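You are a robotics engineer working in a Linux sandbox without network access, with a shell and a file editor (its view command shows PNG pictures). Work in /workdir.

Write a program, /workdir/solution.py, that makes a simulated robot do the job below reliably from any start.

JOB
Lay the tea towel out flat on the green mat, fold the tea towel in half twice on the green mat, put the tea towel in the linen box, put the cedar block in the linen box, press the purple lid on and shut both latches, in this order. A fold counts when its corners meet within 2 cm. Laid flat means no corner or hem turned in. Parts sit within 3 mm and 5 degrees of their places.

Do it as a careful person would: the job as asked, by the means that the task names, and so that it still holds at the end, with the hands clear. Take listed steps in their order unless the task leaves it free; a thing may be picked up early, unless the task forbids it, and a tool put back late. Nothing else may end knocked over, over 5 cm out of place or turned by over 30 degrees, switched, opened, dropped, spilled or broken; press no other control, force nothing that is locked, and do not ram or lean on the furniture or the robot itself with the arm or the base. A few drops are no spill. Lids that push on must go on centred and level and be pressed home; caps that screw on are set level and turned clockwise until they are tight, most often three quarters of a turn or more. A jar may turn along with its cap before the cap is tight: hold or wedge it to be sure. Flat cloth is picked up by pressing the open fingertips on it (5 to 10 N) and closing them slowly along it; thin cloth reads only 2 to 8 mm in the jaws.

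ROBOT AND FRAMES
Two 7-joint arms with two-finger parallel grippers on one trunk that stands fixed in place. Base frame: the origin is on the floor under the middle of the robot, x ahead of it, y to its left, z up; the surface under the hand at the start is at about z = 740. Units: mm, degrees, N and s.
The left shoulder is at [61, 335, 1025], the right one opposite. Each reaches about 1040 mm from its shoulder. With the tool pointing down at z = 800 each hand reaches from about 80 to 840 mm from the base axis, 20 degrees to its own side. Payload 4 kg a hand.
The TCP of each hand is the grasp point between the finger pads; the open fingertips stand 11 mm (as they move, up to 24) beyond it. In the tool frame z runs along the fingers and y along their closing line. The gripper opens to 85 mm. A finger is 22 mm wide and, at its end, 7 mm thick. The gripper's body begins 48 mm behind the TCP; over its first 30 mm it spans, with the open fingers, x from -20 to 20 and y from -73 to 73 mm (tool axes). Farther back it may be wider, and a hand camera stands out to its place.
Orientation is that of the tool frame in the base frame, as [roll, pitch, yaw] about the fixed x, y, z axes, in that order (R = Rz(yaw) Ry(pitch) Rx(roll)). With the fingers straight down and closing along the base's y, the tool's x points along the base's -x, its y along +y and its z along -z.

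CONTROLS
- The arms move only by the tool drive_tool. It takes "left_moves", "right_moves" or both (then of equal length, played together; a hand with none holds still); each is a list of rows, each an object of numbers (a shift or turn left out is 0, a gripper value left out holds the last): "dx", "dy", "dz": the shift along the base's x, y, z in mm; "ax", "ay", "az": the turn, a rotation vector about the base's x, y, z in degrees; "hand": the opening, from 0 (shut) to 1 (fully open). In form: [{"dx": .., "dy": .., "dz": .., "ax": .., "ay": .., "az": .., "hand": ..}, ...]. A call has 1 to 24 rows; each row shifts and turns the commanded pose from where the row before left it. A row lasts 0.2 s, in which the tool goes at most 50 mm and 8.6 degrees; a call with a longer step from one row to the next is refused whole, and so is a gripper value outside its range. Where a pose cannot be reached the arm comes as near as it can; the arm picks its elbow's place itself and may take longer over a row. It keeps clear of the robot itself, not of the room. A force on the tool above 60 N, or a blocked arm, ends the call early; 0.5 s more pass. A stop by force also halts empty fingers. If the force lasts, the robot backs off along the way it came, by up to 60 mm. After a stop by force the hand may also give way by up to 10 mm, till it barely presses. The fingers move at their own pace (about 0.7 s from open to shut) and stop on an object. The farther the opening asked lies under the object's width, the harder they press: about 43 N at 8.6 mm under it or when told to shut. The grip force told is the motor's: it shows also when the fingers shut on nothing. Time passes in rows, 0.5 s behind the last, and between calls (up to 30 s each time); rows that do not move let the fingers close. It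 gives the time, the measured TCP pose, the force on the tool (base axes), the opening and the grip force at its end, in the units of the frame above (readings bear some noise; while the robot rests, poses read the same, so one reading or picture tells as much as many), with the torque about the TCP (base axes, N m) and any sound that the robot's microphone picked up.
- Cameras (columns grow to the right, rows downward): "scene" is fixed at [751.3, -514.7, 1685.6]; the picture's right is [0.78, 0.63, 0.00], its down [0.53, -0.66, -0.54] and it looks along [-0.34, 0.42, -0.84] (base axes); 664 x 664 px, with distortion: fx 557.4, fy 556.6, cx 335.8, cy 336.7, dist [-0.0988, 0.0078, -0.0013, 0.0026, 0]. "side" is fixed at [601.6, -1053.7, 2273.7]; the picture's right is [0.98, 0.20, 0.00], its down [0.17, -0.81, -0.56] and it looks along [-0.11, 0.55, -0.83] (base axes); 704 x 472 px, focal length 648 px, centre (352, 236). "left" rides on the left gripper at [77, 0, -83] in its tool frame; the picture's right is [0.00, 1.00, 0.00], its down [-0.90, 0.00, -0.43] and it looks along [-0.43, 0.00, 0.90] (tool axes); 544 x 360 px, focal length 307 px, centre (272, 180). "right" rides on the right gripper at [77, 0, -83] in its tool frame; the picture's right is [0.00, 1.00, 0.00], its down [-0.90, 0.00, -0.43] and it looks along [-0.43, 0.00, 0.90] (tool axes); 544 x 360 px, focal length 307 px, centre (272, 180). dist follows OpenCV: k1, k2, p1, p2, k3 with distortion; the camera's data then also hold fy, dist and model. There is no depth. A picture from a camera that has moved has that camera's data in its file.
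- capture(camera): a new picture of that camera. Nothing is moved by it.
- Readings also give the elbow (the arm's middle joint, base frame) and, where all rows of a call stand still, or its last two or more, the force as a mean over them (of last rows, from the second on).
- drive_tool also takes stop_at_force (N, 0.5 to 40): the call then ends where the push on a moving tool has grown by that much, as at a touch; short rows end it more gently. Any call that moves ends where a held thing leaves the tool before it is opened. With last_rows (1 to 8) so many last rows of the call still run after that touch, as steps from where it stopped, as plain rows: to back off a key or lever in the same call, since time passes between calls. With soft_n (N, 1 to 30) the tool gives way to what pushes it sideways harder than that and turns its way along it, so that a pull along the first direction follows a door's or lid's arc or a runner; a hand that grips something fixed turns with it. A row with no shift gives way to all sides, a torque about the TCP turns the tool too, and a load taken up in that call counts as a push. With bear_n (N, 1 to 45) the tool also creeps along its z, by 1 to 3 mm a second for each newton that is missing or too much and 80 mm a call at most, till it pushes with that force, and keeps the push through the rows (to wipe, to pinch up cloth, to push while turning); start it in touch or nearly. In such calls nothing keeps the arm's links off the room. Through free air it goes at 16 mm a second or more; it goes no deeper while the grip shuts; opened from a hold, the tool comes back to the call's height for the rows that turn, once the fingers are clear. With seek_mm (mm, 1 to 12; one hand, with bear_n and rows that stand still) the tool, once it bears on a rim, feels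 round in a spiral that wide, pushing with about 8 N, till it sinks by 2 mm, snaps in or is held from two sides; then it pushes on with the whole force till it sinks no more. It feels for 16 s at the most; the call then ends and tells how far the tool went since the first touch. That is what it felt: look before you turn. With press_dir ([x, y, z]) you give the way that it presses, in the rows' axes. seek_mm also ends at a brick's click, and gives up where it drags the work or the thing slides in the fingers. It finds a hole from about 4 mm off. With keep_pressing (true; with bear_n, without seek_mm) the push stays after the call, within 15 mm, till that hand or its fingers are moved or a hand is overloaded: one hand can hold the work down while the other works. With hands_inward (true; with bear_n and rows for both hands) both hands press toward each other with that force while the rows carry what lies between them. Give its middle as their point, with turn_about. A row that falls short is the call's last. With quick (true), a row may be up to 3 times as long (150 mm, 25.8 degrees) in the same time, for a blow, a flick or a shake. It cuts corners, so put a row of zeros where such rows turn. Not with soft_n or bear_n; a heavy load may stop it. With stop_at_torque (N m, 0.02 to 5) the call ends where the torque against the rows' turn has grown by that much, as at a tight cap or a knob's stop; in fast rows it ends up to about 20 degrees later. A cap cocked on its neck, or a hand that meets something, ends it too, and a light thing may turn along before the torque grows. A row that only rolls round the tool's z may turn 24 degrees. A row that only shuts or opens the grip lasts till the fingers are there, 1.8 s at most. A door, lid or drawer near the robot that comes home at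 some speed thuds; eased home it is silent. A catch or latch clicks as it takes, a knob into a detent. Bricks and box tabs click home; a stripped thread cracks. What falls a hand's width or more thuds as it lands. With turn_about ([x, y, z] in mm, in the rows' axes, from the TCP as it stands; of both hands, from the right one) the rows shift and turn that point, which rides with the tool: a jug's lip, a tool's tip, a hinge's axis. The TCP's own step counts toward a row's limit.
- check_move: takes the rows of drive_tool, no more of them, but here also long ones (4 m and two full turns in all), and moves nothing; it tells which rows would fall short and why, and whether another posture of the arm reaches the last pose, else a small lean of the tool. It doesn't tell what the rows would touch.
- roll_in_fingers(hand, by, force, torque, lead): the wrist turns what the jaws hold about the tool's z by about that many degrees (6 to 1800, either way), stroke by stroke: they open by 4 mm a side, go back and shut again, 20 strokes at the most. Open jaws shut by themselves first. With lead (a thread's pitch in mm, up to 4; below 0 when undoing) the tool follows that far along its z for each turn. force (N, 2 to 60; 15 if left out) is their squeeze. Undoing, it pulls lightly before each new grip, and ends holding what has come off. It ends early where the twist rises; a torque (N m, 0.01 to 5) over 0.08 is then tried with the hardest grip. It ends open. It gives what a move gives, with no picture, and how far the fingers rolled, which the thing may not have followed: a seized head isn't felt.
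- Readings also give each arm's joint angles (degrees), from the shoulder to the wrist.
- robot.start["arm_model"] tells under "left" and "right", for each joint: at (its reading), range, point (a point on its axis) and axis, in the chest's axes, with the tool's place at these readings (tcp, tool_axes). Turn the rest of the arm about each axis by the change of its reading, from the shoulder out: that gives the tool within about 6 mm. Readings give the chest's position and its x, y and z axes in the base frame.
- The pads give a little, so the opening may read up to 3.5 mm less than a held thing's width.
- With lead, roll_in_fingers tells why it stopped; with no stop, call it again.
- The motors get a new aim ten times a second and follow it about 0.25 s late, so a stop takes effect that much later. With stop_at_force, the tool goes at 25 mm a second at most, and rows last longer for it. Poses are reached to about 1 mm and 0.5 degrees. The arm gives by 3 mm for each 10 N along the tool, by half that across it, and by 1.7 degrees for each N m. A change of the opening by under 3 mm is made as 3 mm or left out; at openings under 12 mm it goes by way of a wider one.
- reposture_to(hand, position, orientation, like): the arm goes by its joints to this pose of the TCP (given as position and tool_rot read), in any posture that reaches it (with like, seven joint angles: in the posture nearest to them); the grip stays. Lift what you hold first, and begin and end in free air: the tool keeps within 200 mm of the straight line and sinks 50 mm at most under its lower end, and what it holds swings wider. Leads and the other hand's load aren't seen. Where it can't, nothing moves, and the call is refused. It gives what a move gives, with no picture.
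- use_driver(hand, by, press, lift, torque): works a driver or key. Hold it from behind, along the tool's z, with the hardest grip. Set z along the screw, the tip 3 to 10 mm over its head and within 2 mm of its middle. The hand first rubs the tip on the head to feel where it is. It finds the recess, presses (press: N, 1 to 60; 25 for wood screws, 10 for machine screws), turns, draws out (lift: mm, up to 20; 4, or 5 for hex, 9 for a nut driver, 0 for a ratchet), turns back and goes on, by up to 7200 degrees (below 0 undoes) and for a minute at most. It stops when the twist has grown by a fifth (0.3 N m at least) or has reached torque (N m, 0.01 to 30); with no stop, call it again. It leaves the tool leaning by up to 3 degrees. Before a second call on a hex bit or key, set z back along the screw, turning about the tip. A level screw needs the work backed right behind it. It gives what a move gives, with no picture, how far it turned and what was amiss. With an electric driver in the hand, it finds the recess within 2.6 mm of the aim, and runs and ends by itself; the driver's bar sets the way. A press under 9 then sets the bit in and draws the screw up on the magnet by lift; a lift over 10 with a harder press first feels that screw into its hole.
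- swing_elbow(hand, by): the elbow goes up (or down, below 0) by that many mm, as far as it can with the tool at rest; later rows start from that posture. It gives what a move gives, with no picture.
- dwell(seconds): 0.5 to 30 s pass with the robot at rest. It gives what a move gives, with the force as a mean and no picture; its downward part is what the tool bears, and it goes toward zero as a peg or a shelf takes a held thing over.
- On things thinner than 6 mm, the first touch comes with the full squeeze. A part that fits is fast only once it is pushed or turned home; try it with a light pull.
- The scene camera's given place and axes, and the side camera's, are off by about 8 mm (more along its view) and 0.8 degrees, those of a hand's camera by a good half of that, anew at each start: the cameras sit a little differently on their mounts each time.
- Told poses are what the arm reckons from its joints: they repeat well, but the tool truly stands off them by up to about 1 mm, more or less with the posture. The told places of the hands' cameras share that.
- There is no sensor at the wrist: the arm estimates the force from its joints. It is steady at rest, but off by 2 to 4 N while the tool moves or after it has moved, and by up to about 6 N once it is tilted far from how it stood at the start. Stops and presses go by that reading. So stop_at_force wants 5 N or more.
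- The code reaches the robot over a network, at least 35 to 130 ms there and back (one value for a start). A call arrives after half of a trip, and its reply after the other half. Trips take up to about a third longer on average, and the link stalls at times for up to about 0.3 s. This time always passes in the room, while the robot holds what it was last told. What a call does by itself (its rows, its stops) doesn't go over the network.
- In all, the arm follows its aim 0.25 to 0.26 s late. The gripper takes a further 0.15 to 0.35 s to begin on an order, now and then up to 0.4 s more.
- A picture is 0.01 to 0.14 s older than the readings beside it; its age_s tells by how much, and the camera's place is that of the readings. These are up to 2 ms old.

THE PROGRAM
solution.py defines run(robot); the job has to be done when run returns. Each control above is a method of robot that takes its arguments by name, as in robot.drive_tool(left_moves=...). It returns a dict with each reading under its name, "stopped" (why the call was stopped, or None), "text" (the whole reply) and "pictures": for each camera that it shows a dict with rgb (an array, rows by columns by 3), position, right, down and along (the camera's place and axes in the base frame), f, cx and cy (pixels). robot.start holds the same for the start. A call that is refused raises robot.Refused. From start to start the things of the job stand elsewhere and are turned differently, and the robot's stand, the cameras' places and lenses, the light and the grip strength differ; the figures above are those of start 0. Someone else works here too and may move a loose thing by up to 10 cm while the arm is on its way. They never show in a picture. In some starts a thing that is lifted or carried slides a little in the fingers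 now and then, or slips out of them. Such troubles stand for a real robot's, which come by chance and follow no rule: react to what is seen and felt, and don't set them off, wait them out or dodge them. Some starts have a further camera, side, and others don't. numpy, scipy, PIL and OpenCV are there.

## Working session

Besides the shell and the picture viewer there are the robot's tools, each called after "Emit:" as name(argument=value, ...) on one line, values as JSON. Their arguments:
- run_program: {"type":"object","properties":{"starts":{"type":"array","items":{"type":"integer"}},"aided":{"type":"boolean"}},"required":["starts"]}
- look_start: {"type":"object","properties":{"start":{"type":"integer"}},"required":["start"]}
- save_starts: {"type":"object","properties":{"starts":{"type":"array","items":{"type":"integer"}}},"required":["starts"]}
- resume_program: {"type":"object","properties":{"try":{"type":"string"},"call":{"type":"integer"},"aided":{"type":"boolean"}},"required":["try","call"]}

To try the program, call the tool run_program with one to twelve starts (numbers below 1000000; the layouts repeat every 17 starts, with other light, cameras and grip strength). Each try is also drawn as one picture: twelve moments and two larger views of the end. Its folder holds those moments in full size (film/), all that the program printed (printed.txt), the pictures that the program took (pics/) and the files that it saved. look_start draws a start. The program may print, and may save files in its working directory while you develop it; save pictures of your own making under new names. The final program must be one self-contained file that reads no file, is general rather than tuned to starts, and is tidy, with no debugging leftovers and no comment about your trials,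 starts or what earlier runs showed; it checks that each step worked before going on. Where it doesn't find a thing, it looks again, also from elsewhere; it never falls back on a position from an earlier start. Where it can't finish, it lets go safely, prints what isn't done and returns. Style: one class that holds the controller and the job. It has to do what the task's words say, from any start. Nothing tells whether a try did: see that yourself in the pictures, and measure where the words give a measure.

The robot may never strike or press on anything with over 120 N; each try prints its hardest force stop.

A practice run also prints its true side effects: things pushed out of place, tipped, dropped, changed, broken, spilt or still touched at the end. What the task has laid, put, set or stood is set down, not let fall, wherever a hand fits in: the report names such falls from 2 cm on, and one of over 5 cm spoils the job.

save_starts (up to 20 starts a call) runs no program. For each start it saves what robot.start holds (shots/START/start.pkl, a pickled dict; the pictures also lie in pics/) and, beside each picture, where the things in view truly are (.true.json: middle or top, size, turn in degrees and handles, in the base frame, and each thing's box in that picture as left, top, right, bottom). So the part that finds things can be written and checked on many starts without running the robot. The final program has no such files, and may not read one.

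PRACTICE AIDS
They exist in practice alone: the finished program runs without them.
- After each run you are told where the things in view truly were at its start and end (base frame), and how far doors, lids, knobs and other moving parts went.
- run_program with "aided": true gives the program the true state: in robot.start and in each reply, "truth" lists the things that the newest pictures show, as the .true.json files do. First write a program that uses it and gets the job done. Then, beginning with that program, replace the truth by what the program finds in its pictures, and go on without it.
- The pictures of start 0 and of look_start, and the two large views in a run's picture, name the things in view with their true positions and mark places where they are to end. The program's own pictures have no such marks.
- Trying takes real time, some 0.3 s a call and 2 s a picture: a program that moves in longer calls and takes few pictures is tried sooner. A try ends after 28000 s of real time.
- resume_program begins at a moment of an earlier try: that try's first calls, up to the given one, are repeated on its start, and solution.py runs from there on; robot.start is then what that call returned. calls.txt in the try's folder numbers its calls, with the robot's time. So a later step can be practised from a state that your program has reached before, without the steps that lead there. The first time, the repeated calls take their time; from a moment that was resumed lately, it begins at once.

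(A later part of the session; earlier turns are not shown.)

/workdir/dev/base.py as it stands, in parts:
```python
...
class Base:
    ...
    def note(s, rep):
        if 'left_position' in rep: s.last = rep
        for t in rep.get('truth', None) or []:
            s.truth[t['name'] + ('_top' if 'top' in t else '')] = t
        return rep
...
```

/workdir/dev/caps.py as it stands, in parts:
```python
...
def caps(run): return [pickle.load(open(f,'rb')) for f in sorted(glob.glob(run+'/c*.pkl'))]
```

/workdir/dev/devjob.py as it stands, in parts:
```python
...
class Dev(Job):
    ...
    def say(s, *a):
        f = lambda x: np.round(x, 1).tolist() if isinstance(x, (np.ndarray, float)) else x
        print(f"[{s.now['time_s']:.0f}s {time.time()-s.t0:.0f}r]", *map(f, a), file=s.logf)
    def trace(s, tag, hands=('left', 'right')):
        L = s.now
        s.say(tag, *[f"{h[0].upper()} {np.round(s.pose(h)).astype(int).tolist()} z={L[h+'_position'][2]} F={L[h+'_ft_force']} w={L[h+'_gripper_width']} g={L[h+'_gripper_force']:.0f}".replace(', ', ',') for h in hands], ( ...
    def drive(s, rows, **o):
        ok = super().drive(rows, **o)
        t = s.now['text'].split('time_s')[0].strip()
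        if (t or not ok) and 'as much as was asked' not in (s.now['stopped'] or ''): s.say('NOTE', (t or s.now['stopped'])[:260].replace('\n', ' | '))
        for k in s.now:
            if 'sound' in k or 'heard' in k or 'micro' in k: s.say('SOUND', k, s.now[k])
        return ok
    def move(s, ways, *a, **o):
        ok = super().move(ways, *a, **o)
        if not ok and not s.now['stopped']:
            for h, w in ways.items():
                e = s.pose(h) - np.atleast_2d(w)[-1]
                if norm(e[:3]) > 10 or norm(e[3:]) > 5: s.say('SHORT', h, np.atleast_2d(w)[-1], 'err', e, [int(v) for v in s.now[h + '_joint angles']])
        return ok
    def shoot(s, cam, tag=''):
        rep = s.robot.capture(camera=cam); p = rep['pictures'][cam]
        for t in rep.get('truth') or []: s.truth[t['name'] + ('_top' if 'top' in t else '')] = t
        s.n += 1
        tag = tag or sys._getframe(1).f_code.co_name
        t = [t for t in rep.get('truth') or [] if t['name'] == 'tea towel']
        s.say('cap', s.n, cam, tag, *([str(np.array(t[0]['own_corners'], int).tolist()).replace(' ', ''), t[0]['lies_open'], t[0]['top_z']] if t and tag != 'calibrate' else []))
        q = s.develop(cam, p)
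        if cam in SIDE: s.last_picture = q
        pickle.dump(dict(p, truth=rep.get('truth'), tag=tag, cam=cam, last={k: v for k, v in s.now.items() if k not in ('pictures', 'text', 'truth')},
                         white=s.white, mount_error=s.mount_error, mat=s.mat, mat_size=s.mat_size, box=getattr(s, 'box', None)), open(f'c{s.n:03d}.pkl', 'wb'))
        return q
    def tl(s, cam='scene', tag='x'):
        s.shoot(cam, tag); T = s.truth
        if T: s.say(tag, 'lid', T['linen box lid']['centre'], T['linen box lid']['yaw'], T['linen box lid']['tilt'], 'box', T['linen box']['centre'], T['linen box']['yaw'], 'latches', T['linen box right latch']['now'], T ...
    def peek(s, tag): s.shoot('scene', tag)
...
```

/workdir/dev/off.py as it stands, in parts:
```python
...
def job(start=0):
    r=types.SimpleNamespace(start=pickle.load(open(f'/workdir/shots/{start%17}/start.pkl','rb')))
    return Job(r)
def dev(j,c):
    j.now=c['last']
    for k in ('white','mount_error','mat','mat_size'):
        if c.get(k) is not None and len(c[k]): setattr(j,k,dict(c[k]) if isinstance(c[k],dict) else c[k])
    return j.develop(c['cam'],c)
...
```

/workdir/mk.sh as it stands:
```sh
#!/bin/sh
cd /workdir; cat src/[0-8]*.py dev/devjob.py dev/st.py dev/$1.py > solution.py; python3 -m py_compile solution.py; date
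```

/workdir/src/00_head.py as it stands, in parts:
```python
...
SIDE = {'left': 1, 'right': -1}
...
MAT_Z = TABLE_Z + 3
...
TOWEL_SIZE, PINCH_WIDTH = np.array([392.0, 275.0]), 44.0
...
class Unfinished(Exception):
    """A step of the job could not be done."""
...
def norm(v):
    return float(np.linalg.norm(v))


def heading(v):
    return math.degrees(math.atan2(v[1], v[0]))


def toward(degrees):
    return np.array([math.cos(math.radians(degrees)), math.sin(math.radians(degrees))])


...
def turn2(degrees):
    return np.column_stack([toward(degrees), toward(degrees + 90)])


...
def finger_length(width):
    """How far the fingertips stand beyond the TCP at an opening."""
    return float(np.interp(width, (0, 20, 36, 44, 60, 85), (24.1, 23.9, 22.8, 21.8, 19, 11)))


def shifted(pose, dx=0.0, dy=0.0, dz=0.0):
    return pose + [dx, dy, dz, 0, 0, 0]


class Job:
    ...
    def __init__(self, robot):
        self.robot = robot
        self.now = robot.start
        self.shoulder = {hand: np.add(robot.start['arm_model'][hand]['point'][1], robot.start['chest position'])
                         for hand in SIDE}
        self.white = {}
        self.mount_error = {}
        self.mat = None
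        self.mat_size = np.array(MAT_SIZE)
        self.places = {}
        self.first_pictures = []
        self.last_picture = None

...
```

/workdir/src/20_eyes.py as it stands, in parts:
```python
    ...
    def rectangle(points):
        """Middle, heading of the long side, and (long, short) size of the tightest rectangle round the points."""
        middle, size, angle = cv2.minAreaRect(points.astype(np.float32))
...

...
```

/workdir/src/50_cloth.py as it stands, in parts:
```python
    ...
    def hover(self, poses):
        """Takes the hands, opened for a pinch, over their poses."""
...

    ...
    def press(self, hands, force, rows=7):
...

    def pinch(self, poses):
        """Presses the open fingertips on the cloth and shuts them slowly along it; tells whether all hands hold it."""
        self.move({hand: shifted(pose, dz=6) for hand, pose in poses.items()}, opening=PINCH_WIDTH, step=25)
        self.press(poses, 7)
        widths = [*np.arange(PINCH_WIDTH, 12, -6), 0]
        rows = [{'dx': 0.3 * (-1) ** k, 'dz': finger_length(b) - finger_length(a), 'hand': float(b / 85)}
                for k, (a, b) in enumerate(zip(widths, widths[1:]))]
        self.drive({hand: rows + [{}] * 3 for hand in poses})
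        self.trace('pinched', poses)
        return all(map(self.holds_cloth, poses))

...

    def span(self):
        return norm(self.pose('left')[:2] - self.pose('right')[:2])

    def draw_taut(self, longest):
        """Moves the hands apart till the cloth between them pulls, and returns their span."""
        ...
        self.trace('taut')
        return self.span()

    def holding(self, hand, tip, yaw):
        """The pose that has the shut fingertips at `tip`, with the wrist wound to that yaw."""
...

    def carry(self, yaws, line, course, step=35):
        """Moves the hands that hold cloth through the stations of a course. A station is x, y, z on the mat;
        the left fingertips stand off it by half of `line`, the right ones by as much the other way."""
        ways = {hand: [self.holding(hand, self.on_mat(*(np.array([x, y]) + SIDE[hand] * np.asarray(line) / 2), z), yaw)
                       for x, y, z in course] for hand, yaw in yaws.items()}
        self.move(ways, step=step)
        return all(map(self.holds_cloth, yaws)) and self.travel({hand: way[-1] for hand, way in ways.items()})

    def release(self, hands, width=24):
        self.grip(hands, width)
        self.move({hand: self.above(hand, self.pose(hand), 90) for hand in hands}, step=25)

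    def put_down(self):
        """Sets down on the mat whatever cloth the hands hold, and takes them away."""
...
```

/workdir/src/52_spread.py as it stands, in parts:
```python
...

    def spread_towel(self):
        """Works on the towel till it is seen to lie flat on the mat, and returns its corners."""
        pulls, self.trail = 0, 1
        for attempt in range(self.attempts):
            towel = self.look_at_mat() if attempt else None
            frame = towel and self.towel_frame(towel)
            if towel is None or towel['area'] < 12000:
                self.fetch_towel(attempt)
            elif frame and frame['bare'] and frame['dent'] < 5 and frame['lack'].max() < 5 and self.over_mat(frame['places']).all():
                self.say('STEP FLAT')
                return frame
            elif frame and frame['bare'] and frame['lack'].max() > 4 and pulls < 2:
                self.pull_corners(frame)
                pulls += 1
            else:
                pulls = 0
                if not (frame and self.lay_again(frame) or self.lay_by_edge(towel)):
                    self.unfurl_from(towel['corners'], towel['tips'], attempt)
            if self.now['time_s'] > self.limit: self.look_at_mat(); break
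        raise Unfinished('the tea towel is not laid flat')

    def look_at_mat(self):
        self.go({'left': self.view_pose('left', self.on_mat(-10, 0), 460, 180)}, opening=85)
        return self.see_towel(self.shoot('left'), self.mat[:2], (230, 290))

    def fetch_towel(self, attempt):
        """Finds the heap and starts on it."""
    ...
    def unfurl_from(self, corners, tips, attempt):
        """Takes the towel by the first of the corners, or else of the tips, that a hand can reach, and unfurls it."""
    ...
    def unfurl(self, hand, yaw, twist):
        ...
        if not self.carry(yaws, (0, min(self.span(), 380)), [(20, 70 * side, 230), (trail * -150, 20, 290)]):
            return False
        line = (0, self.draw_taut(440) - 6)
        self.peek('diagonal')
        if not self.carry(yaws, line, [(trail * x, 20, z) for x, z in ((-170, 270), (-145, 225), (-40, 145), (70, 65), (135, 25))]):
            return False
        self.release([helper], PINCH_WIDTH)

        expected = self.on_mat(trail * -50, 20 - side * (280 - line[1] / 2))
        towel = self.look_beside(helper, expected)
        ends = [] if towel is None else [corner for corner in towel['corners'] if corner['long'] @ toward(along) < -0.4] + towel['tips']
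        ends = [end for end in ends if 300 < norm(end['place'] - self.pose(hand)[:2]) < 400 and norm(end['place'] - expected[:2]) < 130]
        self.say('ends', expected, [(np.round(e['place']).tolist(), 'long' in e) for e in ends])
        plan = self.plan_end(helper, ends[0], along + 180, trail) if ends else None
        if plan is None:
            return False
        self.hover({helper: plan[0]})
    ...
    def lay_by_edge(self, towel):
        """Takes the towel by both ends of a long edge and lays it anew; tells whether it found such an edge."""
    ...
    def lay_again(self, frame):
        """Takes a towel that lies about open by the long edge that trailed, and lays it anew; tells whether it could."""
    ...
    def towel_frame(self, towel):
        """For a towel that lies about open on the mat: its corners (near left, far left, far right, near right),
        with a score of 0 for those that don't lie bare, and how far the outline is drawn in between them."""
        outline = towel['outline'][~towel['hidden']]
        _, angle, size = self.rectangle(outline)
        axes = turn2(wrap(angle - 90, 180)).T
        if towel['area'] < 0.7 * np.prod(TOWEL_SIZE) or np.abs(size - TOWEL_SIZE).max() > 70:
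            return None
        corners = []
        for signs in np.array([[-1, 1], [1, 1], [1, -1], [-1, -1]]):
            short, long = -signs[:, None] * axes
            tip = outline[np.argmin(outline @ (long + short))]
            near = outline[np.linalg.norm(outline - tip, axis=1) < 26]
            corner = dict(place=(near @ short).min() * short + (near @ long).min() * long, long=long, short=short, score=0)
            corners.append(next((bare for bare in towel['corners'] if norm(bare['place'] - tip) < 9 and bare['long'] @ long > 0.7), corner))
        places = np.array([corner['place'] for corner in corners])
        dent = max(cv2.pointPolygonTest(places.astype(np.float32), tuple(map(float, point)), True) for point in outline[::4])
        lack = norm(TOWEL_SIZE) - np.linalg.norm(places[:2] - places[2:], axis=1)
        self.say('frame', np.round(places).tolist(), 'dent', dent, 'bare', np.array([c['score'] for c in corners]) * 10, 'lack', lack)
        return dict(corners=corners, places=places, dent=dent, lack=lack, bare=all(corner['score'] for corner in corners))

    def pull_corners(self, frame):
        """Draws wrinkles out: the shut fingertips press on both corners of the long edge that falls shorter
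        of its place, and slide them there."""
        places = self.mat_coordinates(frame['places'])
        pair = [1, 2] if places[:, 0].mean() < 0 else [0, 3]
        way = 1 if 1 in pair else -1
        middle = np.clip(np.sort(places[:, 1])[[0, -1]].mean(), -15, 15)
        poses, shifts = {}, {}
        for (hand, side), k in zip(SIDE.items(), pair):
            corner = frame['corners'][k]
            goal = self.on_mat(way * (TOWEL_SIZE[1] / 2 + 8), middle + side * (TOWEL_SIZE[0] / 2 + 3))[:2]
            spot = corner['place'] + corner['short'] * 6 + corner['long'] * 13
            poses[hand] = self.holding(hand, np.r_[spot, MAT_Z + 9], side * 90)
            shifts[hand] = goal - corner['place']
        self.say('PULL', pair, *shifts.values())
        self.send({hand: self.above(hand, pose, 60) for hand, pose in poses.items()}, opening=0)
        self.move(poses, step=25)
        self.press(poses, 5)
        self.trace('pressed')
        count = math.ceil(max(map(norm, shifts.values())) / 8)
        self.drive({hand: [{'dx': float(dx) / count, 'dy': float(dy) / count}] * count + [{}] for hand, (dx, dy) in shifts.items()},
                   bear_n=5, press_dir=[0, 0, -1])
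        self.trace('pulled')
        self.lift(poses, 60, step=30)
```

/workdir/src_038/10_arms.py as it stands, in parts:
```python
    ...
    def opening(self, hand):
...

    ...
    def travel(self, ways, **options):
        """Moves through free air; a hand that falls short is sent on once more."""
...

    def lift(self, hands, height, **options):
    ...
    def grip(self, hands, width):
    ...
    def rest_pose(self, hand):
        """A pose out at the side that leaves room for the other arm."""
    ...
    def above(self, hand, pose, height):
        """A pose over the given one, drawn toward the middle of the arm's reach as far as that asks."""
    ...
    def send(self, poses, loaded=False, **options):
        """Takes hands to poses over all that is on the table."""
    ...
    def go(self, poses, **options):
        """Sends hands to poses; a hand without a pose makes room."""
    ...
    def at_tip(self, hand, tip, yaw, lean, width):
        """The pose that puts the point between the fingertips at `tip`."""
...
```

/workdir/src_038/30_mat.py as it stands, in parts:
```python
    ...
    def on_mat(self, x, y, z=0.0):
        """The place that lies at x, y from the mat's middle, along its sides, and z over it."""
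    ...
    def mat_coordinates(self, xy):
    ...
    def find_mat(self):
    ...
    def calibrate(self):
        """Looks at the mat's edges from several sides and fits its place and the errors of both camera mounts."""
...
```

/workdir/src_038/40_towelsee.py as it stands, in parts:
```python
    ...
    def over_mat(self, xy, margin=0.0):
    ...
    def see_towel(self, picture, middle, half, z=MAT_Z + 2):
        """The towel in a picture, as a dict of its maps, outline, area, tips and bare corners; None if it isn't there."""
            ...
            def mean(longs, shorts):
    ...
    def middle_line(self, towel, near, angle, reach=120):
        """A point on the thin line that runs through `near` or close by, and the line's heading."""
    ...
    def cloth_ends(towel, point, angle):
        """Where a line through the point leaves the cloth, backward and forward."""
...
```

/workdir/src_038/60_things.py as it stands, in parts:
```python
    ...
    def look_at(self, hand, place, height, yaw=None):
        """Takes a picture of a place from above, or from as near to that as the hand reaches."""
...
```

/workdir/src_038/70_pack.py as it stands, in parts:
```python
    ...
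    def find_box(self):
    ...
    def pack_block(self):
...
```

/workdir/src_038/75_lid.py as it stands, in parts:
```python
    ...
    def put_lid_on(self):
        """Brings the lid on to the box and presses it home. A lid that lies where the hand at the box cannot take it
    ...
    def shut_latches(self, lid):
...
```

```bash
cd /workdir && cp -r src src_042 && python3 - <<'E'
import re
p='src/50_cloth.py'; s=open(p).read()
a=s.index('    def pinch(self, poses):'); b=s.index('    def span(self):')
s=s[:a]+'''    def shut(self, hands):
        """Waits till the shutting fingers squeeze."""
        for _ in range(5):
            if min(self.now[hand + '_gripper_force'] for hand in hands) < 15:
                self.drive({hand: [{'hand': 0}] for hand in hands})

    def pinch(self, poses):
        """Presses the open fingertips on the cloth, shuts them slowly along it and lifts them a little;
        tells whether all hands hold it."""
        self.move({hand: shifted(pose, dz=6) for hand, pose in poses.items()}, opening=PINCH_WIDTH, step=25)
        self.press(poses, 7)
        widths = [*np.arange(PINCH_WIDTH, 12, -6), 0]
        rows = [{'dx': 0.3 * (-1) ** k, 'dz': finger_length(b) - finger_length(a), 'hand': float(b / 85)}
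                for k, (a, b) in enumerate(zip(widths, widths[1:]))]
        self.drive({hand: rows + [{}] * 3 for hand in poses})
        self.shut(poses)
        self.trace('pinched', poses)
        self.lift(poses, 15, step=8)
        self.trace('lifted', poses)
        return all(map(self.holds_cloth, poses))

    def pinch_firmly(self, poses, inward):
        """Pinches; a hand that comes up empty tries again, farther along its way into the cloth."""
        for depth in (0, 7, 14):
            if self.pinch({hand: shifted(pose, *inward[hand] * depth) for hand, pose in poses.items()}):
                return True
            poses = {hand: pose for hand, pose in poses.items() if not self.holds_cloth(hand)}
            self.lift(poses, 10)
            self.grip(poses, PINCH_WIDTH)
        return False

    def holds_cloth(self, hand):
        return 0.6 < self.opening(hand) < 24 and self.now[hand + '_gripper_force'] > 2

'''+s[b:]
a=s.index('    def carry(self'); b=s.index('    def release(self')
s=s[:a]+'''    def carry(self, yaws, line, course, step=35, origin=None):
        """Moves the hands that hold cloth through the stations of a course. A station is x, y, z from the origin (an
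        x, y and heading; the mat's by default); the left fingertips stand off it by half of `line`, the right ones
        by as much the other way."""
        origin = self.mat if origin is None else origin
        ways = {hand: [self.holding(hand, np.r_[origin[:2] + turn2(origin[2]) @ ([x, y] + SIDE[hand] * np.asarray(line) / 2), MAT_Z + z], yaw)
                       for x, y, z in course] for hand, yaw in yaws.items()}
        arrived = self.move(ways, step=step)
        return all(map(self.holds_cloth, yaws)) and (arrived or self.travel({hand: way[-1] for hand, way in ways.items()}))

'''+s[b:]
open(p,'w').write(s)

p='src/52_spread.py'; s=open(p).read()
a=s.index('    def spread_towel(self):'); b=s.index('    def look_at_mat(self):')
s=s[:a]+'''    def spread_towel(self, towel=None):
        """Works on the towel till it is seen to lie flat on the mat, and returns its frame."""
        pulls = 0
        for attempt in range(self.attempts):
            frame = towel and self.towel_frame(towel)
            if towel is None or towel['area'] < 12000:
                self.fetch_towel(attempt)
                pulls = 0
            elif frame and frame['flat']:
                self.say('STEP FLAT')
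                return frame
            elif frame and (pulls or frame['bare'] and frame['share'] > 0.93 and pulls is not None):
                self.pull_edge(frame)
                pulls = (pulls or 2) - 1 or None
            elif frame and self.lay_again(frame):
                pulls = 4
            else:
                pulls = 0
                if not self.lay_by_edge(towel):
                    self.unfurl_from(towel['corners'], towel['tips'], attempt)
            towel = self.look_at_mat()
            if self.now['time_s'] > self.limit: break
        raise Unfinished('the tea towel is not laid flat')

'''+s[b:]
s=s.replace("expected = self.on_mat(trail * -50, 20","expected = self.on_mat(trail * -10, 20")
a=s.index('        places = np.array([corner[\'place\'] for corner in corners])')
s=s[:a]+'''        places = np.array([corner['place'] for corner in corners])
        dent = max(cv2.pointPolygonTest(places.astype(np.float32), tuple(map(float, point)), True) for point in outline[::4])
        bare, share = all(corner['score'] for corner in corners), towel['area'] / np.prod(TOWEL_SIZE)
        flat = bare and dent < 7 and share > 0.97 and self.over_mat(places, 2).all()
        self.say('frame', np.round(places).tolist(), 'dent', dent, 'bare', np.array([c['score'] for c in corners]) * 10, 'share', share * 100)
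        return dict(corners=corners, places=places, towel=towel, share=share, bare=bare, flat=flat)

    def pull_edge(self, frame):
        """Draws wrinkles out: the shut fingertips press on the long edge that lags more behind its place,
        each where its half of that edge lags most, and slide it there."""
        places, out = self.mat_coordinates(frame['places']), TOWEL_SIZE[1] / 2 + 10
        ends = dict(left=places[:2, 1].min(), right=places[2:, 1].max())
        plans = []
        for way in (1, -1):
            spots = {}
            for hand, side in SIDE.items():
                edge = [(self.mat_coordinates(self.cloth_ends(frame['towel'], self.on_mat(0, ends[hand] - side * inset)[:2], self.mat[2])[int(way > 0)]), bonus)
                        for inset, bonus in ((15, 0), (45, 2), (80, 4), (110, 1))]
                spots[hand] = min(edge, key=lambda spot: way * spot[0][0] - spot[1])[0]
            plans.append((sum(out - way * x for x, _ in spots.values()), way, spots))
        _, way, spots = max(plans, key=lambda plan: plan[0])
        middle = places[:, 1].mean()
        spare = np.clip(TOWEL_SIZE[0] - np.ptp(places[[1, 2] if way > 0 else [0, 3], 1]), 0, 30)
        poses = {hand: self.holding(hand, self.on_mat(x - way * 9, y, 9), SIDE[hand] * 270) for hand, (x, y) in spots.items()}
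        shifts = {hand: turn2(self.mat[2]) @ [way * max(4, out - way * x), np.clip(middle, -10, 10) - middle + SIDE[hand] * spare / 2]
                  for hand, (x, y) in spots.items()}
        self.say('PULL', way, *spots.values(), *shifts.values())
        self.slide(poses, shifts)

    def slide(self, poses, shifts):
        """Presses the shut fingertips on the cloth, and moves them on by the shifts."""
        self.send({hand: self.above(hand, pose, 60) for hand, pose in poses.items()}, opening=0)
        self.move(poses, step=25)
        self.press(poses, 5)
        self.trace('pressed')
        count = math.ceil(max(map(norm, shifts.values())) / 8)
        self.drive({hand: [{'dx': float(dx) / count, 'dy': float(dy) / count}] * count + [{}] for hand, (dx, dy) in shifts.items()},
                   bear_n=5, press_dir=[0, 0, -1])
        self.trace('pulled')
        self.lift(poses, 60, step=30)

'''
open(p,'w').write(s)
p='src/00_head.py'; s=open(p).read()
s=s.replace("        self.places = {}\n","        self.places = {}\n        self.trail = 1\n")
open(p,'w').write(s)
p='dev/devjob.py'; s=open(p).read()
s=s.replace('''g={L[h+'_gripper_force']:.0f}".replace''','''g={L[h+'_gripper_force']:.0f} j={[int(v) for v in L[h+'_joint angles']]}".replace''')
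open(p,'w').write(s)
E
cat > src/54_fold.py <<'E'
    # ---------------------------------------------------------------- folding the towel

    def look_close(self, hand):
        """The towel as a hovering hand sees it."""
        return self.see_towel(self.shoot(hand), self.mat[:2], (200, 250))

    def upright(self, hand, xy, z, yaw):
        """The pose that has the fingertips, opened for a pinch, round xy and z over the mat."""
        return self.at_tip(hand, np.r_[xy, MAT_Z + z], yaw, (0, 0), PINCH_WIDTH)

    def leave_crease(self, way):
        """Lets go of a crease that lies on the mat, so that it stays at the towel's edge."""
        self.grip(SIDE, 22)
        self.move({hand: [shifted(self.pose(hand), *way * 6, 10), shifted(self.pose(hand), *way * 15, 70)] for hand in SIDE}, step=15)

    def fold_ends(self, frame):
        """The first fold: the hands lift the towel by the middles of its long edges, and drape it down again
        with its ends together. Tells whether they held it to the end."""
        edges = dict(left=frame['places'][[1, 2]].mean(0), right=frame['places'][[0, 3]].mean(0))
        angle = heading(edges['left'] - edges['right'])

        def grips():
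            return {hand: self.upright(hand, edge - SIDE[hand] * 13 * toward(angle), 2, angle + 180) for hand, edge in edges.items()}

        for hand, pose in grips().items():
            self.hover({hand: pose})
        for hand, side in SIDE.items():
            towel = self.look_close(hand)
            if towel is None:
                return False
            edge = self.cloth_ends(towel, *self.middle_line(towel, edges[hand], angle))[int(side > 0)]
            self.say('edge middle', hand, edges[hand], edge)
            if norm(edge - edges[hand]) > 12:
                return False
            edges[hand] = edge
        angle = heading(edges['left'] - edges['right'])
        yaws = {hand: side * 180 + self.mat[2] for hand, side in SIDE.items()}
        if not (self.pinch(grips()) and self.carry(yaws, (self.span(), 0), [(0, 20, 60), (0, 50, 190), (0, 150, 215)], step=30)):
            return False
        line = (self.draw_taut(275) - 4, 0)
        self.peek('drape1')
        if not self.carry(yaws, line, [(0, 110, 185), (0, 25, 120), (0, -65, 45), (0, -100, 8)], step=25):
            return False
        self.leave_crease(toward(self.mat[2] - 90))
        self.send({'right': self.rest_pose('right')})
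        return True

    def fold_sides(self, towel):
        """The second fold, by the middles of the crease and of the open end. A pinch takes one layer only,
        so the upper one is first shoved back from the open end. Tells whether the hands held it to the end."""
        middle, angle, size = self.rectangle(towel['outline'])
        along = toward(angle + 90)
        edges = {hand: middle + side * size[1] / 2 * along for hand, side in SIDE.items()}
        self.hover({hand: self.upright(hand, edge - SIDE[hand] * 10 * along, 2, angle + 90) for hand, edge in edges.items()})
        for hand, side in SIDE.items():
            towel = self.look_close(hand)
            if towel is None:
                return False
            inside = self.cloth_ends(towel, edges[hand] - side * 25 * along, angle).mean(0)
            edge = self.cloth_ends(towel, inside, angle + 90)[int(side > 0)]
            self.say('edge middle', hand, edges[hand], edge)
            if norm(edge - edges[hand]) > 15:
                return False
            edges[hand] = edge
        self.move({'left': self.upright('left', edges['left'] - 17 * along, 10, angle + 90)}, step=25)
        self.press(['left'], 5)
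        self.move({'left': shifted(self.pose('left'), *-42 * along, -1.5)}, step=6)
        self.move({'left': [shifted(self.pose('left'), dz=20), self.upright('left', edges['left'], 45, angle + 90)]}, step=20)
        self.shoot('left', 'shoved')
        if not self.pinch({'left': self.at_tip('left', np.r_[edges['left'] - 3 * along, MAT_Z + 2], angle + 90, along * 8, PINCH_WIDTH)}):
            return False
        if not self.pinch({'right': self.upright('right', edges['right'] + 10 * along, 4, angle + 90)}):
            return False
        yaws, line = dict(left=90 + self.mat[2], right=-270 + self.mat[2]), (0, norm(edges['left'] - edges['right']) - 13)
        if not (self.carry(yaws, line, [(-10, 0, 60)], step=15) and self.carry(yaws, line, [(-30, 0, 130), (-130, 0, 160)], step=30)):
            return False
        self.peek('drape2')
        if not self.carry(yaws, line, [(-110, 0, 135), (-40, 0, 98), (30, 0, 55), (85, 0, 22), (110, 0, 12)], step=25):
            return False
        self.leave_crease(toward(self.mat[2]))
        return True

    def pack_towel(self, towel, box):
        """Takes the folded towel by the ends of its last crease, turns it to lie along the box, and drapes it in.
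        Tells whether the hands held it to the end."""
        middle, angle, size = self.rectangle(towel['outline'])
        along, ahead = toward(angle % 180), toward(angle % 180 - 90)
        spots = {hand: middle + ahead * (size[1] / 2 - 12) + side * along * (size[0] / 2 - 12) for hand, side in SIDE.items()}
        self.hover({hand: self.upright(hand, spot, 8, heading(along)) for hand, spot in spots.items()})
        for hand in SIDE:
            self.look_close(hand)
        self.move({hand: self.upright(hand, spot, 8, heading(along)) for hand, spot in spots.items()}, step=20)
        self.grip(SIDE, 0)
        self.shut(SIDE)
        self.trace('regrasp')
        yaws, span = dict(left=90 + self.mat[2], right=-270 + self.mat[2]), self.span()
        x, y = self.mat_coordinates(np.mean(list(spots.values()), 0))
        if not self.carry(yaws, (0, span), [(x - 20, y, 60), (x - 65, y, 170)], step=25):
            return False
        for turn in (22, 45, 68, 90):
            yaws = dict(left=90 + self.mat[2] + turn, right=-270 + self.mat[2] + turn)
            if not self.carry(yaws, toward(90 + turn) * span, [(35, -turn, 180 + turn / 4)]):
                return False
        self.peek('over')
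        if self.variant % 2:
            course, way = [(0, 140, 175), (0, 80, 140), (0, 20, 85), (0, -30, 35), (0, -48, 12)], -1
        else:
            course, way = [(0, 180, 215), (0, -60, 200), (0, -78, 135), (0, -62, 118), (0, -20, 85), (0, 25, 40), (0, 48, 12)], 1
        if not self.carry(yaws, (-span, 0), course, step=20, origin=box):
            return False
        self.trace('in'); self.peek('in')
        self.grip(SIDE, 24)
        self.move({hand: [shifted(self.pose(hand), 0, 4 * way, 10), self.above(hand, shifted(self.pose(hand), 0, 4 * way), 120)] for hand in SIDE}, step=20)
        return True

E
cat > dev/e45.py <<'E'
def spread_of(s):
    c = np.array(s.truth['tea towel']['own_corners']); d = np.linalg.norm(c[:, None] - c, axis=2)
    return np.r_[d[0, 1], d[3, 2], d[0, 3], d[1, 2], d.max()]
def run(robot):
    s = Dev(robot); s.attempts = 24; s.limit = 480; s.variant = int(robot.start['left_position'][0] * 10)
    try:
        s.find_mat(); s.calibrate(); f = s.spread_towel()
        ok = s.fold_ends(f); s.say('STEP F1', ok)
        if not ok: s.put_down()
        t = s.look_at_mat(); s.say('RES1', spread_of(s), *s.rectangle(t['outline']), t['area'])
        if not ok: return
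        ok = s.fold_sides(t); s.say('STEP F2', ok)
        if not ok: s.put_down()
        box = s.find_box()
        t = s.look_at_mat(); s.say('RES2', spread_of(s), *s.rectangle(t['outline']), t['area'])
        if not ok: return
        ok = s.pack_towel(t, box); s.say('STEP IN', ok, s.variant % 2)
        if not ok: s.put_down()
        s.look_at('right', box, 330, -90); s.say('RES3', spread_of(s))
        if ok and s.now['time_s'] < 470:
            s.pack_block(); s.look_at('right', box, 330, -90); s.say('RES4', spread_of(s))
            s.shut_latches(s.put_lid_on()); s.go({}); s.tl()
    except Exception:
        import traceback; s.say(traceback.format_exc()[-600:])
E
echo "STS={}" > dev/st.py; ./mk.sh e45; cat src/40_towelsee.py | grep -n "def cloth_ends" 
```

```text
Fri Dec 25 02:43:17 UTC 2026
98:    def cloth_ends(towel, point, angle):
```

```bash
cd /workdir && python3 - <<'E'
p='src/54_fold.py'; s=open(p).read()
s=s.replace("""        self.move({'left': self.upright('left', edges['left'] - 17 * along, 10, angle + 90)}, step=25)
""","""        self.move({'left': self.upright('left', edges['left'] - 17 * along, 10, angle + 90),
                   'right': shifted(self.pose('right'), *-50 * along)}, step=25)
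""")
s=s.replace("*-42 * along, -1.5)","*-42 * along)")
s=s.replace("self.upright(hand, spot, 8,","self.upright(hand, spot, 10,")
open(p,'w').write(s)
E
./mk.sh e45; cat > /tmp/t.py <<'E'
import sys; sys.path.insert(0,'/workdir/dev')
from off import *
import glob
r=glob.glob('/workdir/runs/042*')[0]; j=job(int(r.split('start')[1]))
for c in caps(r):
    if c['tag']=='look_at_mat':
        p=dev(j,c); t=j.see_towel(p,j.mat[:2],(230,290)); f=j.towel_frame(t)
        j.slide=lambda a,b: print({h:np.round(v) for h,v in a.items()})
        j.pull_edge(f)
E
python3 /tmp/t.py
```

```text
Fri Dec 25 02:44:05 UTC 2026
frame [[299.0, 176.0], [512.0, 180.0], [510.0, -218.0], [298.0, -215.0]] dent 9.773874621344724 bare [3.19888294 3.3655417  3.59272748 3.15293074] share 77.63543599257885
PULL -1 [-84.5        115.89345329] [ -87.         -115.60803309] [-62.99966545   0.32292697] [-60.50025011  -0.17850973]
{'left': array([315.,  96., 776., 270.,   0.,  -0.]), 'right': array([ 312., -135.,  776., -270.,    0.,    0.])}
frame [[255.0, 185.0], [514.0, 179.0], [511.0, -217.0], [254.0, -214.0]] dent 16.509274100535812 bare [0.         3.23356122 3.42692673 3.27544451] share 92.9721706864564
PULL 1 [124.         119.14486586] [ 123.5        -114.65890138] [23.49998393 -0.0274802 ] [23.99998359 -0.02806489]
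{'left': array([506.,  99., 776., 270.,   0.,  -0.]), 'right': array([ 505., -134.,  776., -270.,    0.,    0.])}
frame [[254.0, 183.0], [531.0, 182.0], [528.0, -216.0], [254.0, -214.0]] dent 16.0 bare [0.         3.46803874 3.54432523 3.34098011] share 99.92949907235622
PULL -1 [-126.5          92.16474311] [-125.          -84.15890172] [-20.99998564   0.02455678] [-22.49998462   0.02631083]
{'left': array([273.,  73., 776., 270.,   0.,  -0.]), 'right': array([ 274., -104.,  776., -270.,    0.,    0.])}
```

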